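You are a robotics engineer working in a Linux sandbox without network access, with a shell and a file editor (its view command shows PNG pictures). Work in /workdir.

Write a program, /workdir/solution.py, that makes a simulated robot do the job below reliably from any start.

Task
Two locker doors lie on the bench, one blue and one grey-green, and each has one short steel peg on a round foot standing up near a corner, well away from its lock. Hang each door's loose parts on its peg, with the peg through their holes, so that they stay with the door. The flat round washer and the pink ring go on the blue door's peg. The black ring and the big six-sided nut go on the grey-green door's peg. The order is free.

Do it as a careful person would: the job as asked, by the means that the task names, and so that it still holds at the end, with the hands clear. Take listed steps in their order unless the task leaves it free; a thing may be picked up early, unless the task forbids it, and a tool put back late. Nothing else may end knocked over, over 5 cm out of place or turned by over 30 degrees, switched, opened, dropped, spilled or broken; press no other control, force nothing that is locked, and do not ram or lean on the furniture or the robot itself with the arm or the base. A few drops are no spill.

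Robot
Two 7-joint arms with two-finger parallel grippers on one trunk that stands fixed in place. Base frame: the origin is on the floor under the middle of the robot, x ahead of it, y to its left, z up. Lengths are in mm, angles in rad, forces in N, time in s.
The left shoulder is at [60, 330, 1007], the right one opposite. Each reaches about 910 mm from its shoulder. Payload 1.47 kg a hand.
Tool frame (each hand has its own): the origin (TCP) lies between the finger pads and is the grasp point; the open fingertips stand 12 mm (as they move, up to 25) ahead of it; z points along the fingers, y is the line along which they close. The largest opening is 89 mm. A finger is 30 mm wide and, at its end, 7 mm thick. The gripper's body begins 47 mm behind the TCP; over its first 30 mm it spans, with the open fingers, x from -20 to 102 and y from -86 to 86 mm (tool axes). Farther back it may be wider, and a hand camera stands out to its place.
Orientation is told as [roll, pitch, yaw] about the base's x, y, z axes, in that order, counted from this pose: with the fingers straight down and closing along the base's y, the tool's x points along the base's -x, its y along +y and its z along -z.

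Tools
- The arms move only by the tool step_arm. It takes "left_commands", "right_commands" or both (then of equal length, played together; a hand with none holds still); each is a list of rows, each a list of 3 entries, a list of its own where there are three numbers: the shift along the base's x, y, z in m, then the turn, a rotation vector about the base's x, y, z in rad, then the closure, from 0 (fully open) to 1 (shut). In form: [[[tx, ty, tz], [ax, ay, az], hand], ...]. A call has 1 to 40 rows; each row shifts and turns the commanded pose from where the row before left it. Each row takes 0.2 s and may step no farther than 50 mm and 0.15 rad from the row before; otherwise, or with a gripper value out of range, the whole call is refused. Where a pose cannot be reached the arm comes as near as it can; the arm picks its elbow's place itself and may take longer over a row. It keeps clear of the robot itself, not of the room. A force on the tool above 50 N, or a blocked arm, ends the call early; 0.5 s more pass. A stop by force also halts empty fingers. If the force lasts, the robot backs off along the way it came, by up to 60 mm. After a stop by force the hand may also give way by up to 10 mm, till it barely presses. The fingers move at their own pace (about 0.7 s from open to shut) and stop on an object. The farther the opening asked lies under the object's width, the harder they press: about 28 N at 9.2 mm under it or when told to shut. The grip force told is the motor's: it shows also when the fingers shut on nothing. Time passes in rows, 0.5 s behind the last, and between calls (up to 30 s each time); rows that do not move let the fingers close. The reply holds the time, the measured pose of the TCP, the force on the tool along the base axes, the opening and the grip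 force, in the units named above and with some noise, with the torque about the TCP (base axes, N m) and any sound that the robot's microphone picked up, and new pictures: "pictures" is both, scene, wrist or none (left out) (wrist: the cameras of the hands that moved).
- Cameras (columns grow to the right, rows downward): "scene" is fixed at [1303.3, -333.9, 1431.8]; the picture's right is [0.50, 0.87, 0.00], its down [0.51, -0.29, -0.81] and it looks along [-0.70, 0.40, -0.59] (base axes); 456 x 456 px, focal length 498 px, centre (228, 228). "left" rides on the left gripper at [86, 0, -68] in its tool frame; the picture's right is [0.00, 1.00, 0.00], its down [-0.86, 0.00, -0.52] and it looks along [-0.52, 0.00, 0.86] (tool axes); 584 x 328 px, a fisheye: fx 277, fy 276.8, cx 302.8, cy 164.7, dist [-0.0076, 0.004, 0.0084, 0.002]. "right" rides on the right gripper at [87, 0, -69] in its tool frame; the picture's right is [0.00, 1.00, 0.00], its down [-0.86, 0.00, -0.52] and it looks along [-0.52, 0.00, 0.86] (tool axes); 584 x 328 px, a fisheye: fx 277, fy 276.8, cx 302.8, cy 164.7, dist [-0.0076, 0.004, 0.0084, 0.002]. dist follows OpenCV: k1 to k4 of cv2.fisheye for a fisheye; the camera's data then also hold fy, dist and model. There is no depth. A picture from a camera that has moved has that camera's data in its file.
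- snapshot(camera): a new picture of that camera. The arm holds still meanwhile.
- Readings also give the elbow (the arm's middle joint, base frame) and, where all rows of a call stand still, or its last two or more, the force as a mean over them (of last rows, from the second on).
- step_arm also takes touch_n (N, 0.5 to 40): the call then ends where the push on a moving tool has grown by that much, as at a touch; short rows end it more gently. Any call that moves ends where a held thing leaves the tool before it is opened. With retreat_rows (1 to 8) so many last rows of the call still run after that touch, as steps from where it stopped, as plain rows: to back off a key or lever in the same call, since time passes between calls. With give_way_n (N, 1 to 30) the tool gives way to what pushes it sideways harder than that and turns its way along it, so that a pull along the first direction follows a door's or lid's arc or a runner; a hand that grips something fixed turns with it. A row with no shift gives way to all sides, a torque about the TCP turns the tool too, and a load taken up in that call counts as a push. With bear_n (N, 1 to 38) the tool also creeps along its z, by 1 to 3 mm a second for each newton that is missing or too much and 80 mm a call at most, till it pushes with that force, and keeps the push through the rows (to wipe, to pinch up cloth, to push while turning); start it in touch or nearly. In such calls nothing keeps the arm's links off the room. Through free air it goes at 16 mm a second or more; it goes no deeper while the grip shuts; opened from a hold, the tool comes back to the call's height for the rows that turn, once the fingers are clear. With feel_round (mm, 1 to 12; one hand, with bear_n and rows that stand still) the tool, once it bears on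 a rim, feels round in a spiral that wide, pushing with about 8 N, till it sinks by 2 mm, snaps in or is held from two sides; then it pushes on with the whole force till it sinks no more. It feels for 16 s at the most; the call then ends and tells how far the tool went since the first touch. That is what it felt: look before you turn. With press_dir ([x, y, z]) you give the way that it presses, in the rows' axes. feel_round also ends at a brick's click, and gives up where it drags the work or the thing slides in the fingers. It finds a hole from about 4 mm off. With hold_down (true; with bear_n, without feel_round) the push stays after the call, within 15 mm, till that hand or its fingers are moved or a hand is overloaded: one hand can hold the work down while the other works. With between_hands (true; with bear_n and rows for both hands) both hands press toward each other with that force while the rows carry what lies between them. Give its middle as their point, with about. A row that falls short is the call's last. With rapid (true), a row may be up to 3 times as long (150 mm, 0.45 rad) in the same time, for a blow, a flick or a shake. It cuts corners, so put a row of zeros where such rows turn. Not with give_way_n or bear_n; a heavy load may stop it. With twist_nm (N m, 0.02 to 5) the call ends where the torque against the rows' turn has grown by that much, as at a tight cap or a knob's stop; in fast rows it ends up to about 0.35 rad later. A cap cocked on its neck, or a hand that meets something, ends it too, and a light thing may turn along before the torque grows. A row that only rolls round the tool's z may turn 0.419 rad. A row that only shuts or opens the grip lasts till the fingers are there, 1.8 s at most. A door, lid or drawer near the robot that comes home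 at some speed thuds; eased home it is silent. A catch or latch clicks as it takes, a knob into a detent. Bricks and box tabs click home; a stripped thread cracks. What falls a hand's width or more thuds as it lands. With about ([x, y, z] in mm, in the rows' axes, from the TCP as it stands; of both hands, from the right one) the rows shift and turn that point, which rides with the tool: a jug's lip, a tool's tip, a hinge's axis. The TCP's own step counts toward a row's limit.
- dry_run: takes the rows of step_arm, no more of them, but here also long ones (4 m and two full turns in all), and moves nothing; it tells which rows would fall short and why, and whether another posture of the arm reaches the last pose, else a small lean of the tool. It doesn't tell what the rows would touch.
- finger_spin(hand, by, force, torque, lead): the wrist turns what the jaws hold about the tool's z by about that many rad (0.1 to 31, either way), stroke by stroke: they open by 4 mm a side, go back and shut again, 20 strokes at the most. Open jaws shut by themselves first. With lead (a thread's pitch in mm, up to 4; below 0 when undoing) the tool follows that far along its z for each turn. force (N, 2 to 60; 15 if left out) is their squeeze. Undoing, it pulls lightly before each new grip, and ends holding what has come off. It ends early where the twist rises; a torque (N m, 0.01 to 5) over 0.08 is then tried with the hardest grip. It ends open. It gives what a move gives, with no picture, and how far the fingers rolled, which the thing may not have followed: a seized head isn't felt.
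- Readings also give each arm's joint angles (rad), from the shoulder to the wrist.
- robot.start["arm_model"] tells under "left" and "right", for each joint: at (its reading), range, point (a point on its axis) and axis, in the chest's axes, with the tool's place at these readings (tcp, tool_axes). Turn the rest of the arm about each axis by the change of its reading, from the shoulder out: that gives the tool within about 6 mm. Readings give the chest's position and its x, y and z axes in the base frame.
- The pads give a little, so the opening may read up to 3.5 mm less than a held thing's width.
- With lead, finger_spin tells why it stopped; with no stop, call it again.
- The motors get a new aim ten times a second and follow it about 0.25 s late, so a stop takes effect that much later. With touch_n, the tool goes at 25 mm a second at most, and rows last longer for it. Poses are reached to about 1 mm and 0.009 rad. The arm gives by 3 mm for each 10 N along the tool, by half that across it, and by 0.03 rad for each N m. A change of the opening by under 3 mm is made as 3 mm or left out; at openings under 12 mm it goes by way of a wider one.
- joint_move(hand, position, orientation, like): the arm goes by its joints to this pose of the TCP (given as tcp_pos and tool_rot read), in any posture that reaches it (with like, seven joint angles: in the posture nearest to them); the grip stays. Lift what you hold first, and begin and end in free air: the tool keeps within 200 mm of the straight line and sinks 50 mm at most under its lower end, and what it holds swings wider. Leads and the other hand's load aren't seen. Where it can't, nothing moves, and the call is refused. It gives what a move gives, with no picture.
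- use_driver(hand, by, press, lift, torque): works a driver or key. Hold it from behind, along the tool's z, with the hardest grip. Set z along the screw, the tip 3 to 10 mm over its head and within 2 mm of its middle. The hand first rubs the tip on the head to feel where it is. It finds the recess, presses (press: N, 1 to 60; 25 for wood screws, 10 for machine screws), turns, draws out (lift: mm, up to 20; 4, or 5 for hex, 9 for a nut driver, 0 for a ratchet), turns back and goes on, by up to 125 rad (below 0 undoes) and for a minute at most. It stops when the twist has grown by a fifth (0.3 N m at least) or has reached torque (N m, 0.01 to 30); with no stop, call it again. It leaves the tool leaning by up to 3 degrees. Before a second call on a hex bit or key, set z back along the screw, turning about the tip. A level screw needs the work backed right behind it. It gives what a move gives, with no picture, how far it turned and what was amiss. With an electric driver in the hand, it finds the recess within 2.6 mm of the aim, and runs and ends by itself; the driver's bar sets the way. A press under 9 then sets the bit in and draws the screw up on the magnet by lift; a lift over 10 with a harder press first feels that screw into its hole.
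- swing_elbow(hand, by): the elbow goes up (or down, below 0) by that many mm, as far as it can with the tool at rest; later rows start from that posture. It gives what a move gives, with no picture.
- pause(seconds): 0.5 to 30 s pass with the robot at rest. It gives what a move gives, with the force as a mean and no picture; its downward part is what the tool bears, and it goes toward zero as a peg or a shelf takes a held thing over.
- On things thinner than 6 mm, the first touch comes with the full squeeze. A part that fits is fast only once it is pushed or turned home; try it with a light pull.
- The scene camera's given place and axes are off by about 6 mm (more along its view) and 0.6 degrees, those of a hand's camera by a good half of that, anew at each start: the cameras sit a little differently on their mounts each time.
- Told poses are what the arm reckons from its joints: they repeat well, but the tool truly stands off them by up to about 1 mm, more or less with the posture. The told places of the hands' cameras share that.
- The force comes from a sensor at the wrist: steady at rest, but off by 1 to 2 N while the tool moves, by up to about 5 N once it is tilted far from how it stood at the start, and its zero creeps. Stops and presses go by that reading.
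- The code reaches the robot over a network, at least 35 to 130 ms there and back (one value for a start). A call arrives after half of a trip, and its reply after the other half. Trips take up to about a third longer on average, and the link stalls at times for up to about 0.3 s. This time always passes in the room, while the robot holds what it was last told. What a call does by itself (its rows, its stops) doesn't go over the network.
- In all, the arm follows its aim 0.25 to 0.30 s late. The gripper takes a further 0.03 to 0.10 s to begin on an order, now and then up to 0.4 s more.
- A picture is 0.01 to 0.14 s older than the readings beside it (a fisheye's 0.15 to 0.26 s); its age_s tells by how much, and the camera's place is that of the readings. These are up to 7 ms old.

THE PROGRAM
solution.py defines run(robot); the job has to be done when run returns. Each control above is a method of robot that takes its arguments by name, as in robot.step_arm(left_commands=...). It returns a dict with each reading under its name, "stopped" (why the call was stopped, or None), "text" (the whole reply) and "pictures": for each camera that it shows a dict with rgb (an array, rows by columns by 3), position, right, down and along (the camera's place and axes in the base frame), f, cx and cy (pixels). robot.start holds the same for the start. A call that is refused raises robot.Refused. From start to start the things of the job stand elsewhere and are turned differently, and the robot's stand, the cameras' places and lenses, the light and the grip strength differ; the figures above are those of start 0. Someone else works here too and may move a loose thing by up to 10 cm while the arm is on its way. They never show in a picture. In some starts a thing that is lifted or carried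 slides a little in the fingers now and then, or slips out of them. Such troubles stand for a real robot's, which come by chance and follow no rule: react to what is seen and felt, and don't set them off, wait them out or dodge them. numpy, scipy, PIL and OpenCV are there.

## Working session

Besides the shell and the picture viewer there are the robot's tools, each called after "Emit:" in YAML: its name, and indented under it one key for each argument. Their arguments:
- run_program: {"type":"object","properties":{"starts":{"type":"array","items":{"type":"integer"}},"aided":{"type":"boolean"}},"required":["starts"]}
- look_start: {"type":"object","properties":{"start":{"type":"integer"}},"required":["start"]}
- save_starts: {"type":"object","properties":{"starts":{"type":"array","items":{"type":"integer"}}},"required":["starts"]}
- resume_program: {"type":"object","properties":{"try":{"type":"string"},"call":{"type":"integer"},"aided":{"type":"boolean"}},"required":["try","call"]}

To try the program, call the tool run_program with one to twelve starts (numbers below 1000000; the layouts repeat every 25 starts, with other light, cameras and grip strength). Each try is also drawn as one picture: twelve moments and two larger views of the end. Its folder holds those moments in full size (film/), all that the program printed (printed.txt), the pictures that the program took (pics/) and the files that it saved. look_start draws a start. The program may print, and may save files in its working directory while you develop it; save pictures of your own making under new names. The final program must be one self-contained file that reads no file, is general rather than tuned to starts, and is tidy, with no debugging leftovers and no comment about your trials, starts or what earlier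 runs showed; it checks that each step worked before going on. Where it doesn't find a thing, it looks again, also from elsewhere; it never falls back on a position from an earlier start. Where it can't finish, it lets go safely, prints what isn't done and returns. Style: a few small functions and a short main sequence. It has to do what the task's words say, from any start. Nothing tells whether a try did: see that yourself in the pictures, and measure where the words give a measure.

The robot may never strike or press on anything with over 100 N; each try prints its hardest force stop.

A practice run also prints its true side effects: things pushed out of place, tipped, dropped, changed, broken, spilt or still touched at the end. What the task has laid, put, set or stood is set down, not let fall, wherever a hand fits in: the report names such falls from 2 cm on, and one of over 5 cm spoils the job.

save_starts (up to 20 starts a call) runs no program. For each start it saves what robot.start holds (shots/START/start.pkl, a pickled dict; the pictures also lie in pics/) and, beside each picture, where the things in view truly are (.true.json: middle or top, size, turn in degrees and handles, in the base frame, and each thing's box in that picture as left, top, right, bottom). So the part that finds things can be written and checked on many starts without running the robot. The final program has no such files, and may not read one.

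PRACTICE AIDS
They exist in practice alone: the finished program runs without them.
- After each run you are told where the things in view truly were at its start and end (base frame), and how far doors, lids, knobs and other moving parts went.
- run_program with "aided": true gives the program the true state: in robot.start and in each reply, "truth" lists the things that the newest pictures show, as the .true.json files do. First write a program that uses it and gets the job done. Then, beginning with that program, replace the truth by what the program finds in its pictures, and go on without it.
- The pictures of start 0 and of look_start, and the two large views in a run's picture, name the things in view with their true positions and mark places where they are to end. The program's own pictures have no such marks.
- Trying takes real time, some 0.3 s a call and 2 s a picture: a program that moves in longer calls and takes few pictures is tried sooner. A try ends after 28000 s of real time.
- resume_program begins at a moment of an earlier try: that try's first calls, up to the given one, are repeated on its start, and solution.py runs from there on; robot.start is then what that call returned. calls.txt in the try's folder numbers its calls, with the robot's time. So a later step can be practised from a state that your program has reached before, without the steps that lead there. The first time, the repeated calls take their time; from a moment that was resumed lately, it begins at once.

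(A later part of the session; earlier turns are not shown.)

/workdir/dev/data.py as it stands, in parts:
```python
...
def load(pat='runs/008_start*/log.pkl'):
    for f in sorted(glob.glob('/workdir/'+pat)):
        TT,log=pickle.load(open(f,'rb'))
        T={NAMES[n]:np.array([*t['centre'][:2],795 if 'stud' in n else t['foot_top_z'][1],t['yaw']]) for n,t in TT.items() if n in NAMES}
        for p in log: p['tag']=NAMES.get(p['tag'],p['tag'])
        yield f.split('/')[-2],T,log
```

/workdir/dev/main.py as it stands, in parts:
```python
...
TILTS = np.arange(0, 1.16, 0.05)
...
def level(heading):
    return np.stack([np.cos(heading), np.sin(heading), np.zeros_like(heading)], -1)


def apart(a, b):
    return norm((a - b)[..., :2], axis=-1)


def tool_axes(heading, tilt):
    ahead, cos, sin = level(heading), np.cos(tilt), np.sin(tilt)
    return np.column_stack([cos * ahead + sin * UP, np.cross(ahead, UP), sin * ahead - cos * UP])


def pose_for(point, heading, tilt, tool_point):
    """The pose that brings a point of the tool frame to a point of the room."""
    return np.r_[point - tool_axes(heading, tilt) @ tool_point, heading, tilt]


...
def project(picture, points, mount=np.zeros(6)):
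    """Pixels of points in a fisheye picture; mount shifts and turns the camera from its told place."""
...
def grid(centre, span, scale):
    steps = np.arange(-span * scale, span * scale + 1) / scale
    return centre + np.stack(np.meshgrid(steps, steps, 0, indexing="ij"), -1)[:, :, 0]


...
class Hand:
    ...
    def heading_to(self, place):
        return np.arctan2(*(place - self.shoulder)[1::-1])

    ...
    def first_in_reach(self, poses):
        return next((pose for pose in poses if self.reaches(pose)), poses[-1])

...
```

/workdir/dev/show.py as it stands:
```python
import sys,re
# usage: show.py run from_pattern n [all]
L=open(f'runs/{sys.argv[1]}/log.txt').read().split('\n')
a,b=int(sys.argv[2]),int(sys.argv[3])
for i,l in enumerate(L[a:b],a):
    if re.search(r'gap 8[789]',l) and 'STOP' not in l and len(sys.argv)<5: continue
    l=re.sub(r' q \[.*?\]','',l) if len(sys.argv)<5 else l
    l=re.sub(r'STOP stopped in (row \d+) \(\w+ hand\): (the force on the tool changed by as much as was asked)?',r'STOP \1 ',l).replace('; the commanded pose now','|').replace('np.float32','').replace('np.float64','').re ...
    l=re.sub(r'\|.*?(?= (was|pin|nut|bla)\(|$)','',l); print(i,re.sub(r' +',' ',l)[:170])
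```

Emit:
run_program:
  starts: [26,28,29,32]
  aided: true

```text
start 26: the program ran to its end; ended at 422 s after 206 calls; force stops 0; side effects: none; picture: runs/014_start26/film.png
truly, at the start (base frame, mm): washer middle [817.0, 439.0, 781.0], turned 64.0 degrees; blue locker door's stay stud middle [720.0, 110.0, 796.0], turned -90.0 degrees; handle ring middle [727.0, -167.0, 786.0], turned 129.0 degrees; black handle ring middle [853.0, -186.0, 786.0], turned 6.0 degrees; teal locker door's stay stud middle [720.0, -360.0, 796.0], turned -90.0 degrees; big nut middle [668.0, -209.0, 786.0], turned 70.0 degrees; near latch rod of the teal locker door middle [722.0, -518.0, 793.0], slid to 0.0 (shut 0.0, open 16.0); near latch rod of the blue locker door middle [722.0, -48.0, 793.0], slid to 0.0 (shut 0.0, open 16.0); teal locker door middle [860.0, -445.0, 795.0], turned -90.0 degrees; lock cover middle [860.0, -490.0, 804.0], turned -90.0 degrees; middle bench drawer middle [740.0, -190.0, 650.0], slid to 0.0 (shut 0.0, open 328.0)
truly, at the end (base frame, mm): washer middle [721.0, 109.0, 796.0], turned 40.0 degrees; blue locker door's stay stud middle [720.0, 110.0, 796.0], turned -90.0 degrees; handle ring middle [722.0, 110.0, 804.0], turned -146.0 degrees; black handle ring middle [721.0, -357.0, 801.0], turned -3.0 degrees; teal locker door's stay stud middle [720.0, -360.0, 796.0], turned -90.0 degrees; big nut middle [721.0, -357.0, 801.0], turned 57.0 degrees; near latch rod of the teal locker door middle [722.0, -518.0, 793.0], slid to 0.0 (shut 0.0, open 16.0)
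truly, parts that move: near latch rod of the teal locker door slides from 0 (shut) to 16 (open) mm: 0 at the start, 0 to 0 on the way, 0 at the end; near latch rod of the blue locker door slides from 0 (shut) to 16 (open) mm: 0 at the start, 0 to 0 on the way, 0 at the end; middle bench drawer slides from 0 (shut) to 328 (open) mm: 0 at the start, 0 to 0 on the way, 0 at the end; far latch rod of the teal locker door slides from 0 (shut) to 16 (open) mm: 0 at the start, 0 to 0 on the way, -0 at the end; right bench drawer slides from 0 (shut) to 328 (open) mm: 0 at the start, 0 to 0 on the way, 0 at the end; latch spindle of the blue locker door turns from 0 (shut) to 60 (open) degrees: 0 at the start, 0 to 0 on the way, 0 at the end; far latch rod of the blue locker door slides from 0 (shut) to 16 (open) mm: -0 at the start, -0 to -0 on the way, 0 at the end; left bench drawer slides from 0 (shut) to 328 (open) mm: 0 at the start, 0 to 0 on the way, 0 at the end
Setback with the washer: the washer had to be drawn nearer.
Setback with the washer: the washer had to be drawn nearer.
Setback with the pink ring: the pink ring is not where it was expected.
TRUE washer [1, -1] z795 t0 | pink ring [2, 0] z798 t0 | nut [1, 3] z795 t0 | black ring [1, 3] z795 t0

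start 28: the program ran to its end; ended at 597 s after 305 calls; force stops 0; side effects: none; picture: runs/014_start28/film.png
truly, at the start (base frame, mm): washer middle [691.0, 162.0, 781.0], turned -142.0 degrees; blue locker door's stay stud middle [620.0, 53.0, 796.0], turned -90.0 degrees; handle ring middle [583.0, -253.0, 786.0], turned 119.0 degrees; black handle ring middle [929.0, -218.0, 786.0], turned -166.0 degrees; teal locker door's stay stud middle [620.0, -417.0, 796.0], turned -90.0 degrees; big nut middle [500.0, -285.0, 786.0], turned -174.0 degrees; near latch rod of the teal locker door middle [622.0, -575.0, 793.0], slid to 0.0 (shut 0.0, open 16.0); near latch rod of the blue locker door middle [622.0, -105.0, 793.0], slid to 0.0 (shut 0.0, open 16.0); teal locker door middle [760.0, -502.0, 795.0], turned -90.0 degrees; lock cover middle [760.0, -547.0, 804.0], turned -90.0 degrees; middle bench drawer middle [640.0, -240.0, 650.0], slid to 0.0 (shut 0.0, open 328.0)
truly, at the end (base frame, mm): blue locker door's stay stud middle [620.0, 53.0, 796.0], turned -90.0 degrees; handle ring middle [621.0, 54.0, 804.0], turned 153.0 degrees; black handle ring middle [620.0, -414.0, 801.0], turned -171.0 degrees; teal locker door's stay stud middle [620.0, -417.0, 796.0], turned -90.0 degrees; big nut middle [620.0, -414.0, 801.0], turned -171.0 degrees; slotted screw middle [660.0, -547.0, 822.0], turned 90.0 degrees; near latch rod of the teal locker door middle [622.0, -575.0, 793.0], slid to 0.0 (shut 0.0, open 16.0); lock cover middle [760.0, -547.0, 804.0], turned -90.0 degrees; teal locker door middle [760.0, -502.0, 795.0], turned -90.0 degrees
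truly, parts that move: near latch rod of the teal locker door slides from 0 (shut) to 16 (open) mm: 0 at the start, 0 to 0 on the way, 0 at the end; near latch rod of the blue locker door slides from 0 (shut) to 16 (open) mm: 0 at the start, 0 to 0 on the way, 0 at the end; middle bench drawer slides from 0 (shut) to 328 (open) mm: 0 at the start, 0 to 0 on the way, 0 at the end; far latch rod of the teal locker door slides from 0 (shut) to 16 (open) mm: 0 at the start, 0 to 0 on the way, 0 at the end; latch spindle of the blue locker door turns from 0 (shut) to 60 (open) degrees: 0 at the start, 0 to 0 on the way, -0 at the end; far latch rod of the blue locker door slides from 0 (shut) to 16 (open) mm: -0 at the start, -0 to -0 on the way, -0 at the end; left bench drawer slides from 0 (shut) to 328 (open) mm: 0 at the start, 0 to 0 on the way, 0 at the end; vice jaw slides from 0 (shut) to 80 (open) mm: 0 at the start, 0 to 0 on the way, 0 at the end
Setback with the nut: the nut is not where it was expected.
Setback with the nut: there was no room for the fingers beside the nut.
TRUE washer [0, 0] z795 t0 | pink ring [1, 1] z798 t0 | nut [0, 3] z795 t0 | black ring [0, 3] z795 t0

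start 29: the program ran to its end; ended at 334 s after 168 calls; force stops 0; side effects: none; picture: runs/014_start29/film.png
truly, at the start (base frame, mm): washer middle [602.0, 218.0, 781.0], turned 139.0 degrees; blue locker door's stay stud middle [670.0, 63.0, 796.0], turned -90.0 degrees; handle ring middle [586.0, -300.0, 786.0], turned -41.0 degrees; black handle ring middle [869.0, -281.0, 786.0], turned -61.0 degrees; teal locker door's stay stud middle [670.0, -407.0, 796.0], turned -90.0 degrees; big nut middle [551.0, -500.0, 786.0], turned -176.0 degrees; near latch rod of the teal locker door middle [672.0, -565.0, 793.0], slid to 0.0 (shut 0.0, open 16.0); near latch rod of the blue locker door middle [672.0, -95.0, 793.0], slid to 0.0 (shut 0.0, open 16.0); lock cover middle [810.0, -537.0, 804.0], turned -90.0 degrees; teal locker door middle [810.0, -492.0, 795.0], turned -90.0 degrees
truly, at the end (base frame, mm): washer middle [670.0, 63.0, 796.0], turned 133.0 degrees; blue locker door's stay stud middle [670.0, 63.0, 796.0], turned -90.0 degrees; handle ring middle [670.0, 64.0, 804.0], turned -26.0 degrees; black handle ring middle [671.0, -405.0, 801.0], turned -67.0 degrees; teal locker door's stay stud middle [670.0, -407.0, 796.0], turned -90.0 degrees; big nut middle [671.0, -405.0, 801.0], turned 173.0 degrees; near latch rod of the teal locker door middle [672.0, -565.0, 793.0], slid to 0.0 (shut 0.0, open 16.0); slotted screw middle [710.0, -537.0, 822.0], turned 90.0 degrees; lock cover middle [810.0, -537.0, 804.0], turned -90.0 degrees; teal locker door middle [810.0, -492.0, 795.0], turned -90.0 degrees
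truly, parts that move: near latch rod of the teal locker door slides from 0 (shut) to 16 (open) mm: 0 at the start, 0 to 0 on the way, 0 at the end; near latch rod of the blue locker door slides from 0 (shut) to 16 (open) mm: 0 at the start, 0 to 0 on the way, 0 at the end; middle bench drawer slides from 0 (shut) to 328 (open) mm: 0 at the start, 0 to 0 on the way, 0 at the end; far latch rod of the teal locker door slides from 0 (shut) to 16 (open) mm: 0 at the start, 0 to 0 on the way, 0 at the end; latch spindle of the blue locker door turns from 0 (shut) to 60 (open) degrees: 0 at the start, 0 to 0 on the way, 0 at the end; far latch rod of the blue locker door slides from 0 (shut) to 16 (open) mm: -0 at the start, -0 to -0 on the way, 0 at the end; left bench drawer slides from 0 (shut) to 328 (open) mm: 0 at the start, 0 to 0 on the way, 0 at the end; vice jaw slides from 0 (shut) to 80 (open) mm: 0 at the start, 0 to 0 on the way, 0 at the end
TRUE washer [0, 0] z795 t0 | pink ring [0, 1] z798 t0 | nut [1, 2] z795 t0 | black ring [1, 2] z795 t0

start 32: the program ran to its end; ended at 359 s after 180 calls; force stops 0; side effects: none; picture: runs/014_start32/film.png
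truly, at the start (base frame, mm): washer middle [589.0, 397.0, 781.0], turned 175.0 degrees; blue locker door's stay stud middle [620.0, 101.0, 796.0], turned -90.0 degrees; handle ring middle [703.0, -176.0, 786.0], turned 114.0 degrees; black handle ring middle [797.0, -225.0, 786.0], turned -64.0 degrees; teal locker door's stay stud middle [620.0, -369.0, 796.0], turned -90.0 degrees; big nut middle [631.0, -243.0, 786.0], turned -151.0 degrees; slotted screw middle [660.0, -499.0, 822.0], turned 90.0 degrees; near latch rod of the teal locker door middle [622.0, -527.0, 793.0], slid to 0.0 (shut 0.0, open 16.0); near latch rod of the blue locker door middle [622.0, -57.0, 793.0], slid to 0.0 (shut 0.0, open 16.0); teal locker door middle [760.0, -454.0, 795.0], turned -90.0 degrees; lock cover middle [760.0, -499.0, 804.0], turned -90.0 degrees; middle bench drawer middle [640.0, -190.0, 650.0], slid to 0.0 (shut 0.0, open 328.0); latch spindle of the blue locker door middle [760.0, -29.0, 809.0], turned to 0.0 degrees (shut 0.0, open 60.0); blue locker door middle [760.0, 16.0, 795.0], turned -90.0 degrees
truly, at the end (base frame, mm): washer middle [620.0, 101.0, 796.0], turned 144.0 degrees; blue locker door's stay stud middle [620.0, 101.0, 796.0], turned -90.0 degrees; handle ring middle [622.0, 101.0, 804.0], turned 145.0 degrees; black handle ring middle [622.0, -367.0, 801.0], turned -62.0 degrees; teal locker door's stay stud middle [620.0, -369.0, 796.0], turned -90.0 degrees; big nut middle [622.0, -367.0, 801.0], turned 178.0 degrees; near latch rod of the teal locker door middle [622.0, -527.0, 793.0], slid to 0.0 (shut 0.0, open 16.0); slotted screw middle [660.0, -499.0, 822.0], turned 90.0 degrees; lock cover middle [760.0, -499.0, 804.0],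 turned -90.0 degrees; teal locker door middle [760.0, -454.0, 795.0], turned -90.0 degrees; right bench drawer middle [640.0, -684.0, 650.0], slid to 0.0 (shut 0.0, open 328.0)
truly, parts that move: near latch rod of the teal locker door slides from 0 (shut) to 16 (open) mm: 0 at the start, 0 to 0 on the way, 0 at the end; near latch rod of the blue locker door slides from 0 (shut) to 16 (open) mm: 0 at the start, 0 to 0 on the way, -0 at the end; middle bench drawer slides from 0 (shut) to 328 (open) mm: 0 at the start, 0 to 0 on the way, 0 at the end; latch spindle of the blue locker door turns from 0 (shut) to 60 (open) degrees: 0 at the start, 0 to 0 on the way, -0 at the end; right bench drawer slides from 0 (shut) to 328 (open) mm: 0 at the start, 0 to 0 on the way, 0 at the end; far latch rod of the teal locker door slides from 0 (shut) to 16 (open) mm: 0 at the start, 0 to 0 on the way, -0 at the end; far latch rod of the blue locker door slides from 0 (shut) to 16 (open) mm: -0 at the start, -0 to -0 on the way, -0 at the end; left bench drawer slides from 0 (shut) to 328 (open) mm: 0 at the start, 0 to 0 on the way, 0 at the end
TRUE washer [0, 0] z795 t0 | pink ring [2, 0] z798 t0 | nut [2, 2] z795 t0 | black ring [2, 2] z795 t0
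```

```bash
cd /workdir; for s in 26 28 29 32; do echo == $s; n=$(grep -n '^WORK_AROUND_NUT black' runs/014_start$s/log.txt | head -1 | cut -d: -f1); python3 dev/show.py 014_start$s $n $((n+60)) | sed 's/rot \[[^]]*\]//' | grep -v 'see [0-9]* black ring.*gap 8' | awk '/HANG ->/{exit} {print}' | cut -c1-150; done
```

```text
== 26
362  392.3 r tcp [724.5 -360.1 848.3]  gap 35.6 F [-0.2 0.2 0.2] bla(721,-360,819 y-2 t0) nut(720,-360,795 y58 t0)
363  393.7 r tcp [724.0 -360.0 847.9]  gap 35.6 F [-0.5 0.5 0.0] PIC63 bla(721,-360,818 y-2 t0) nut(720,-360,795 y58 t0)
364  see 63 black ring 0.62 [722.52 -360.43 828.7] d [0.25 -0.25 0.0] ERR [1.5 -0.4 -2.3] tilt 0
365  395.6 r tcp [723.1 -369.2 849.6]  gap 35.6 F [-0.2 0.1 0.2] bla(720,-365,817 y-2 t12) nut(720,-360,795 y58 t0)
366  398.3 r tcp [722.7 -369.3 836.4]  gap 35.6 F [0.0 0.4 0.4] STOP row 11 bla(720,-365,804 y-2 t12) nut(720,-360,795 y58 t0)
367  401.2 r tcp [722.7 -363.4 836.7]  gap 35.6 F [-0.2 -0.8 0.1] STOP row 11 bla(720,-359,804 y-3 t11) nut(720,-357,795 y57 t0)
368  403.4 r tcp [723.5 -357.2 835.6]  gap 35.6 F [0.4 -3.2 1.9] bla(720,-357,806 y-2 t0) nut(720,-357,795 y58 t0)
369  404.4 r tcp [723.5 -357.1 834.8]  gap 35.6 F [-0.2 -3.0 2.8] bla(720,-357,805 y-2 t0) nut(720,-357,795 y57 t0)
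370  405.2 r tcp [723.6 -357.2 833.6]  gap 35.6 F [-0.3 -1.5 2.7] bla(720,-357,804 y-2 t0) nut(720,-357,795 y58 t0)
371  408.2 r tcp [724.0 -357.2 824.3]  gap 35.6 F [-4.4 -0.1 13.2] bla(721,-357,795 y-3 t0) nut(721,-357,795 y57 t0)
372 WORK_AROUND_NUT -> True
373  410.9 r tcp [723.3 -358.0 824.0]  gap 48.8 F [0.0 0.3 0.2] bla(721,-357,795 y-3 t0) nut(721,-357,795 y57 t0)
374  412.1 r tcp [723.0 -357.9 849.7]  gap 48.8 F [-0.3 0.3 0.2] bla(721,-357,795 y-3 t0) nut(721,-357,795 y57 t0)
== 28
405  484.2 r tcp [607.5 -408.4 841.8]  gap 40.3 F [-0.4 -0.2 0.1] bla(620,-415,817 y131 t0) nut(620,-416,795 y171 t0)
406  485.6 r tcp [607.6 -408.3 842.0]  gap 40.3 F [-0.6 -0.3 0.2] PIC86 bla(620,-415,817 y131 t0) nut(620,-416,795 y171 t0)
407  see 86 black ring 0.6 [620.36 -417.15 828.7] d [0.0 -0.25 0.0] ERR [0.4 -2.1 -1.3] tilt 0
408  486.8 r tcp [606.9 -418.1 845.1]  gap 40.3 F [-0.1 -0.1 0.0] bla(620,-421,815 y132 t12) nut(620,-416,795 y171 t0)
409  489.5 r tcp [606.8 -418.0 832.9]  gap 40.3 F [0.0 -0.1 1.0] STOP row 11 bla(620,-421,803 y132 t11) nut(620,-416,795 y171 t0)
410  491.9 r tcp [606.3 -414.4 833.3]  gap 40.3 F [-0.2 -1.3 0.7] STOP row 9 bla(619,-418,803 y132 t11) nut(620,-414,795 y170 t0)
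411  494.1 r tcp [607.3 -409.1 832.1]  gap 40.3 F [-0.6 -3.0 5.4] bla(620,-416,808 y131 t0) nut(621,-414,795 y170 t0)
412  495.1 r tcp [607.2 -409.1 832.0]  gap 40.3 F [-1.0 -2.6 8.6] bla(620,-416,808 y131 t0) nut(621,-414,795 y170 t0)
413  495.9 r tcp [607.3 -409.3 832.0]  gap 40.3 F [-1.5 -0.1 8.8] bla(620,-416,808 y131 t0) nut(621,-414,795 y170 t0)
414  498.9 r tcp [607.4 -410.0 822.5]  gap 39.3 F [-2.5 0.7 23.0] bla(620,-417,808 y139 t0) nut(620,-414,795 y177 t0)
415 WORK_AROUND_NUT -> True
416  501.4 r tcp [607.4 -409.5 822.0]  gap 48.9 F [-0.3 0.1 0.4] bla(619,-416,808 y154 t0) nut(620,-414,795 y-175 t0)
417  503.5 r tcp [607.3 -408.6 840.5]  gap 48.9 F [-0.1 -0.1 0.6] bla(619,-416,808 y154 t0) nut(620,-414,795 y-175 t0)
== 29
281  305.2 r tcp [671.4 -407.4 846.4]  gap 35.9 F [0.3 0.0 0.4] bla(671,-408,818 y-67 t0) nut(670,-407,795 y173 t0)
282  306.6 r tcp [670.6 -407.6 846.4]  gap 35.9 F [0.4 0.1 0.0] PIC52 bla(671,-408,817 y-67 t0) nut(670,-407,795 y173 t0)
283  see 52 black ring 0.65 [670.91 -408.01 827.31] d [0.25 0.0 0.0] ERR [-0.1 -0.0 -2.7] tilt 0
284  307.8 r tcp [669.2 -417.1 848.8]  gap 35.9 F [0.2 0.0 0.3] bla(670,-413,815 y-66 t12) nut(670,-407,795 y173 t0)
285  310.5 r tcp [669.5 -416.9 836.0]  gap 35.9 F [0.0 0.0 0.7] STOP row 11 bla(670,-413,802 y-66 t11) nut(670,-407,795 y173 t0)
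286  313.3 r tcp [669.4 -410.3 836.3]  gap 35.9 F [0.0 -0.5 0.6] STOP row 11 bla(670,-406,803 y-66 t11) nut(670,-405,795 y173 t0)
287  315.5 r tcp [671.0 -404.4 834.9]  gap 35.9 F [1.0 -2.9 1.6] bla(671,-405,806 y-67 t0) nut(671,-405,795 y173 t0)
288  316.5 r tcp [670.8 -404.3 833.5]  gap 35.9 F [0.4 -2.9 2.8] bla(671,-405,805 y-67 t0) nut(671,-405,795 y173 t0)
289  317.3 r tcp [670.0 -404.7 832.8]  gap 35.9 F [0.8 -0.9 1.9] bla(670,-405,804 y-67 t0) nut(670,-405,795 y173 t0)
290  320.3 r tcp [671.0 -404.5 823.5]  gap 35.9 F [-6.6 -1.4 17.4] bla(671,-405,795 y-67 t0) nut(671,-405,795 y173 t0)
291 WORK_AROUND_NUT -> True
292  322.2 r tcp [670.2 -404.4 823.5]  gap 48.9 F [0.2 0.2 0.2] bla(671,-405,795 y-67 t0) nut(671,-405,795 y173 t0)
293  323.5 r tcp [670.1 -404.7 849.6]  gap 48.9 F [0.1 -0.1 0.2] bla(671,-405,795 y-67 t0) nut(671,-405,795 y173 t0)
== 32
281  309.5 r tcp [619.0 -370.0 846.1]  gap 38.9 F [-0.2 0.2 -0.3] bla(621,-370,818 y-88 t0) nut(620,-370,795 y176 t0)
282  311.0 r tcp [619.2 -369.5 846.2]  gap 38.9 F [0.1 0.1 -0.1] PIC52 bla(621,-370,818 y-88 t0) nut(620,-370,795 y176 t0)
283  see 52 black ring 0.69 [620.24 -370.97 828.1] d [0.75 0.25 0.0] ERR [-0.8 -1.0 -2.9] tilt 0
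284  312.3 r tcp [617.7 -381.0 849.2]  gap 38.9 F [0.0 -0.2 0.2] bla(620,-377,818 y-88 t11) nut(620,-370,795 y176 t0)
285  315.2 r tcp [618.1 -381.0 835.0]  gap 38.9 F [0.0 -0.1 0.1] STOP row 12 bla(620,-377,803 y-88 t11) nut(620,-370,795 y176 t0)
286  318.3 r tcp [618.3 -373.8 835.5]  gap 38.9 F [0.2 -1.0 0.2] STOP row 12 bla(620,-370,804 y-88 t11) nut(620,-367,795 y174 t0)
287  320.6 r tcp [619.6 -367.0 835.8]  gap 38.9 F [-0.5 -2.1 5.7] bla(621,-367,808 y-88 t0) nut(621,-367,795 y174 t0)
288  321.7 r tcp [620.2 -366.9 835.8]  gap 38.9 F [-2.9 -1.4 9.4] bla(622,-367,808 y-88 t0) nut(621,-367,795 y174 t0)
289  322.7 r tcp [620.2 -366.8 835.8]  gap 38.9 F [-1.5 1.9 9.4] bla(622,-367,808 y-87 t0) nut(621,-367,795 y174 t0)
290  325.2 r tcp [620.3 -367.7 833.8]  gap 35.6 F [-0.5 -0.2 3.7] STOP row 9 bla(623,-369,807 y-76 t1) nut(621,-367,795 y179 t0)
291 WORK_AROUND_NUT -> False
292  326.3 r tcp [619.0 -368.1 857.7]  gap 35.6 F [0.1 -0.4 -0.2] bla(622,-369,831 y-76 t1)
293  327.7 r tcp [561.4 -364.9 858.3]  gap 35.6 F [-0.2 0.1 -0.2] bla(564,-365,832 y-64 t2)
294  329.2 r tcp [561.5 -365.1 858.5]  gap 35.6 F [0.4 0.1 0.3] PIC53 bla(564,-365,832 y-64 t2)
295  see 53 black ring 0.55 [562.27 -366.28 840.41] d [0.25 0.5 0.0] ERR [-1.7 -1.3 -4.6] tilt 2
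296  see 53 nut 0.69 [619.51 -369.85 808.0] d [-0.25 0.75 0.0] ERR [-0.5 -2.8 0.0] tilt 0
297 WORK_AROUND_NUT black ring [-4.45 1.09 17.56]
298  330.7 r tcp [618.5 -368.4 846.3]  gap 35.6 F [0.0 0.2 0.3] bla(622,-368,820 y-62 t1) nut(620,-367,795 y179 t0)
299  332.2 r tcp [618.1 -368.5 846.3]  gap 35.6 F [0.0 -0.2 -0.1] PIC54 bla(621,-368,820 y-62 t1) nut(620,-367,795 y179 t0)
300  see 54 black ring 0.55 [619.0 -369.79 828.2] d [0.0 -0.25 0.0] ERR [-2.0 -1.8 -4.8] tilt 1
301  333.5 r tcp [619.1 -379.3 848.6]  gap 35.6 F [-0.1 0.0 0.6] bla(622,-375,818 y-61 t12) nut(620,-367,795 y179 t0)
302  336.6 r tcp [618.7 -378.5 832.7]  gap 35.6 F [0.2 0.0 0.6] STOP row 12 bla(622,-375,802 y-61 t12) nut(620,-367,795 y179 t0)
303  339.3 r tcp [618.3 -372.1 833.5]  gap 35.6 F [-0.5 -0.6 0.7] STOP row 10 bla(621,-368,803 y-61 t12) nut(621,-367,795 y179 t1)
304  341.6 r tcp [618.5 -366.8 832.8]  gap 35.6 F [-1.4 -2.1 4.0] bla(622,-367,807 y-62 t1) nut(622,-367,795 y178 t0)
305  342.7 r tcp [618.6 -366.7 831.2]  gap 35.6 F [-2.0 -2.0 4.9] bla(622,-367,805 y-62 t1) nut(622,-367,795 y178 t0)
306  343.6 r tcp [618.7 -366.9 830.8]  gap 35.6 F [-1.2 0.9 4.4] bla(622,-367,804 y-62 t1) nut(622,-367,795 y178 t0)
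307  346.7 r tcp [618.9 -367.1 820.7]  gap 35.6 F [-9.1 1.6 19.6] bla(622,-367,795 y-62 t1) nut(622,-367,795 y178 t0)
308 WORK_AROUND_NUT -> True
309  348.7 r tcp [618.4 -366.8 820.8]  gap 48.8 F [0.1 0.0 0.4] bla(622,-367,795 y-62 t0) nut(622,-367,795 y178 t0)
310  350.2 r tcp [618.4 -367.6 849.0]  gap 48.8 F [0.0 0.1 0.0] bla(622,-367,795 y-62 t0) nut(622,-367,795 y178 t0)
```

```bash
cd /workdir && grep -n 'DRAG\|PRINT Set\|INSPECT ->' runs/014_start26/log.txt | head -12 | cut -c1-140; n=$(grep -n '^DRAG washer' runs/014_start26/log.txt | head -1 | cut -d: -f1); python3 dev/show.py 014_start26 $n $((n+8)); echo; grep -n 'DRAG\|PRINT Set\|INSPECT\|LIKELY\|PLAN_GRASP ->' runs/014_start28/log.txt | sed -n '22,60p' | sed 's/np.float[0-9]*//g; s/Match(score=//' | cut -c1-130
```

```text
110:INSPECT -> Match(score=np.float32(0.9039421), place=array([819.38565208, 439.2365866 , 782.64105377]), yaw=np.float64(0.0))
114:DRAG washer [819.39, 439.24, 782.64]
119:DRAG -> None
121:PRINT Setback with the washer: the washer had to be drawn nearer.
133:INSPECT -> Match(score=np.float32(0.9098332), place=array([760.41700542, 440.30381029, 781.23829706]), yaw=np.float64(0.0))
137:DRAG washer [760.42, 440.3, 781.24] []
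142:DRAG -> None
144:PRINT Setback with the washer: the washer had to be drawn nearer.
156:INSPECT -> Match(score=np.float32(0.9076912), place=array([701.95335966, 440.66678871, 782.12360765]), yaw=np.float64(0.0))
195:INSPECT -> Match(score=np.float32(0.7911438), place=array([722.42642309, 109.1151597 , 794.45205161]), yaw=np.float64(0.0))
207:INSPECT -> Match(score=np.float32(0.87005615), place=array([ 728.90888126, -166.89007627,  791.09784207]), yaw=np.float64(0.0))
217:PRINT Setback with the pink ring: the pink ring is not where it was expected.
115  131.3 l tcp [817.3 438.8 864.3] rot [-0.0 0.6 -3.0] gap 0.0 F [-0.2 -0.3 -0.1] 
116  140.0 l tcp [816.9 439.2 808.4] rot [-0.0 0.6 -3.0] gap 0.0 F [-0.1 -0.6 0.4] STOP row 40 was(817,439,780 y64 t0)
117  144.8 l tcp [756.6 439.3 808.4] rot [0.0 0.6 -3.0] gap 0.0 F [2.2 -0.6 4.0] was(760,440,780 y66 t0)
118 DRAG -> None
119 PICK SETBACK the washer had to be drawn nearer
120 PRINT Setback with the washer: the washer had to be drawn nearer.
121  146.0 l tcp [756.6 439.3 808.4] rot [0.0 0.6 -3.0] gap 0.0 F [2.0 -0.7 3.8] was(760,440,780 y66 t0)

232:LIKELY_PLACES -> []
261:LIKELY_PLACES nut [793.0, 813.0, 833.0]
262:LIKELY_PLACES -> [[501.0, -286.0, 793.0]]
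265:INSPECT nut [500.77, -285.75, 793.0]
274:INSPECT -> (0.87711966), place=array([ 500.01188184, -285.76574509,  791.83790678]), yaw=(0.6108652381980153))
277:PLAN_GRASP -> [499.17, -285.84, 807.54, 0.09, 0.3]
284:PRINT Setback with the nut: the nut is not where it was expected.
287:INSPECT nut [500.02, -284.45, 791.84]
293:INSPECT SETBACK the nut is not where it was expected
298:LIKELY_PLACES nut [793.0, 813.0, 833.0]
299:LIKELY_PLACES -> [[540.0, -327.0, 793.0]]
300:INSPECT nut [539.55, -326.53, 793.0]
309:INSPECT -> (0.87907225), place=array([ 539.07926854, -326.79534585,  790.89395729]), yaw=(0.7417649320975901))
312:PLAN_GRASP -> [538.5, -326.17, 806.59, -0.83, 0.3]
319:DRAG nut [539.08, -326.8, 790.89]
324:DRAG -> None
326:PRINT Setback with the nut: there was no room for the fingers beside the nut.
329:INSPECT nut [563.04, -307.46, 790.89]
338:INSPECT -> (0.87855846), place=array([ 557.33199562, -307.58017284,  792.53493955]), yaw=(0.6981317007977318))
341:PLAN_GRASP -> [556.49, -307.73, 808.23, 0.17, 0.3]
368:INSPECT nut [619.77, -417.19, 807.49]
377:INSPECT -> (0.74490744), place=array([ 620.20491167, -416.93018781,  807.76868751]), yaw=(0.3490658503988659))
378:INSPECT black ring [935.59, -217.72, 792.0]
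387:INSPECT -> (0.7806451), place=array([ 928.9908274 , -218.34736566,  791.39704912]), yaw=(0.0))
390:PLAN_GRASP -> [918.98, -225.61, 803.46, 0.63, 1.15]
420:INSPECT black ring [620.35, -418.56, 809.35]
429:INSPECT -> (0.82031363), place=array([ 619.70234941, -416.73465236,  819.6565601 ]), yaw=(0.0))
432:PLAN_GRASP -> [618.86, -416.6, 836.35, -0.15, 0.3]
462:INSPECT black ring [620.86, -418.41, 812.47]
471:INSPECT -> (0.7893692), place=array([ 620.16017876, -417.61257517,  819.19980111]), yaw=(0.0))
474:PLAN_GRASP -> [619.32, -417.48, 835.9, -0.16, 0.3]
504:INSPECT black ring [619.81, -415.82, 806.0]
513:INSPECT -> (0.786108), place=array([ 619.89376459, -415.35524257,  806.95560845]), yaw=(0.0))
```

View /workdir/runs/014_start28/film.png

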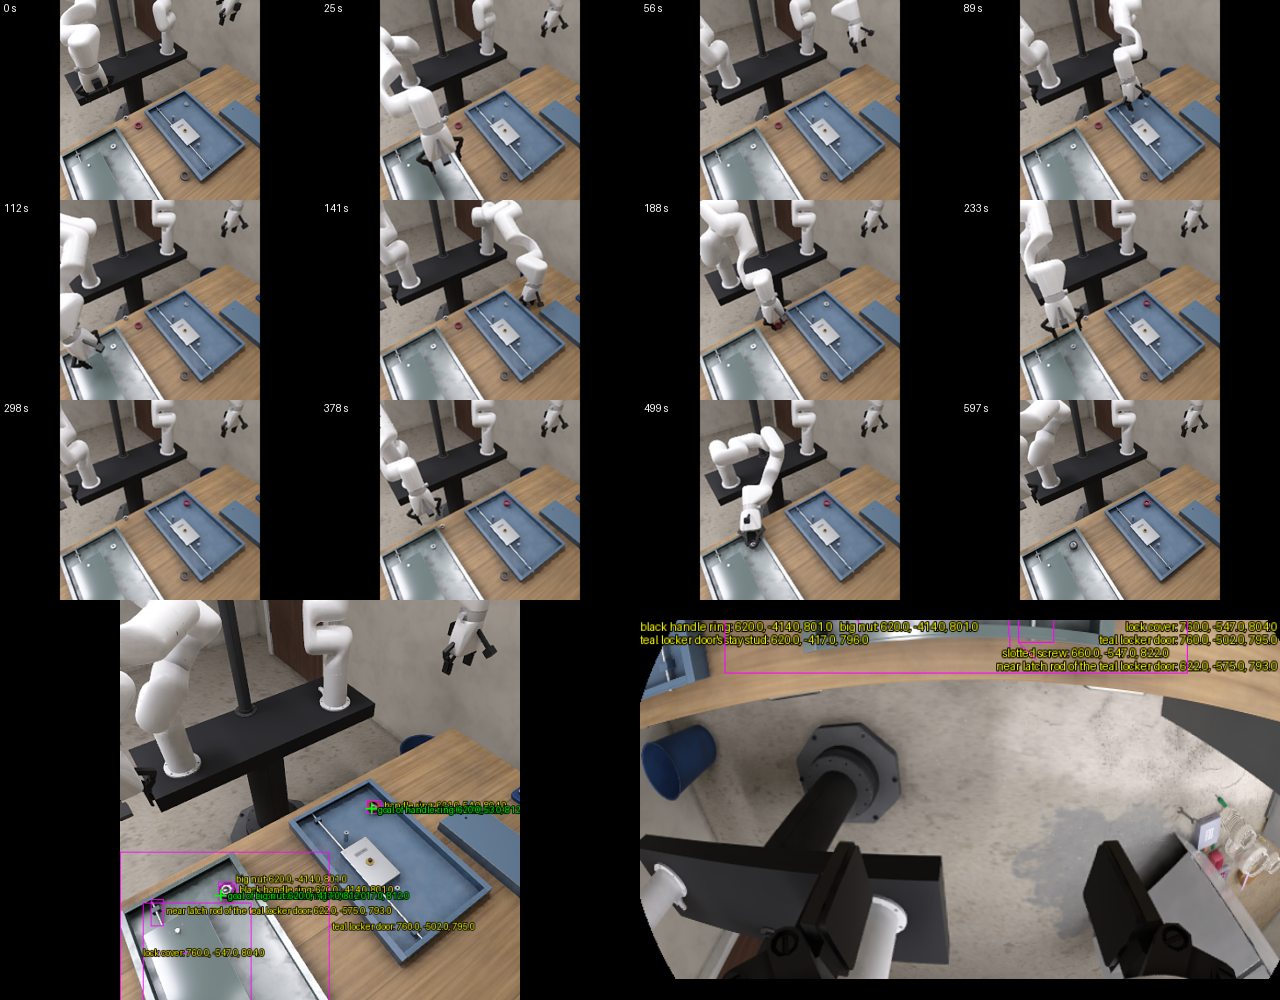

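```bash
cd /workdir && cat > dev/t10.py <<'E'
import sys,pickle; sys.path.insert(0,'dev')
import main as M, numpy as np, cv2
from PIL import Image
from itertools import product
P=pickle.load(open('runs/014_start28/log.pkl','rb'))[:12]
mx=np.sort([p['rgb'].mean(2) for p in P],0); mask=cv2.dilate(cv2.morphologyEx(np.uint8((mx[-1]-mx[0]<45)&(mx[-2]<75)),cv2.MORPH_OPEN,np.ones((5,5))),np.ones((21,21)))
class R: start={}
H=[M.Hand(R,s) for s in('left','right')]
def cover(S):
    g=M.grid(np.array([730,40,790.]),620,.25); n=np.zeros(g.shape[:2])
    for s in S:
        h=min(H,key=lambda h:M.apart(s,h.shoulder)); hd=h.heading_to(s); eye=s+M.FAR_LOOK*M.UP
        pose=h.first_in_reach([M.pose_for(eye-M.FAR_LOOK*np.tan(t-M.CAMERA_LEAN)*M.level(hd),hd,t,M.CAMERA) for t in M.TILTS[M.TILTS>=.5]])
        A=M.tool_axes(*pose[3:]); p=dict(P[0],position=pose[:3]+A@M.CAMERA,right=A@[0,1,0],down=A@[-.855,0,-.518],along=A@[-.518,0,.855])
        px=M.project(p,g).astype(np.float32); m=cv2.remap(np.float32(1-mask),px,None,cv2.INTER_NEAREST)
        n+=m*(px[...,1]>15)*(px[...,1]<313)*(M.apart(g,p['position'])<200)
    return n[75:235][::-1,::-1]
A=M.SURVEY
B=np.array([(x,y+d,780) for x,d in((470,0),(660,0),(850,0)) for y in(-420,-140,140,420)])
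C=np.array([(x,y,780) for x,ys in((480,(-490,-280,-70,140,350,560)),(680,(-385,-175,35,245,455)),(880,(-280,-70,140,350))) for y in ys])
T=[]
for S in(A,B,C):
    n=cover(S); T.append(cv2.applyColorMap(np.uint8(np.minimum(n,4)*60),cv2.COLORMAP_JET)[...,::-1])
im=np.vstack(T); k=im.shape[0]
l=np.vstack([cv2.resize(P[1]['rgb'],(427,240)),cv2.resize(np.dstack([mask*255]*3),(427,240))])
Image.fromarray(np.hstack([im,l])).resize(((im.shape[1]+427)*3//2,720)).save('/tmp/a.png')
E
python3 dev/t10.py
```

```text
(no output)
```

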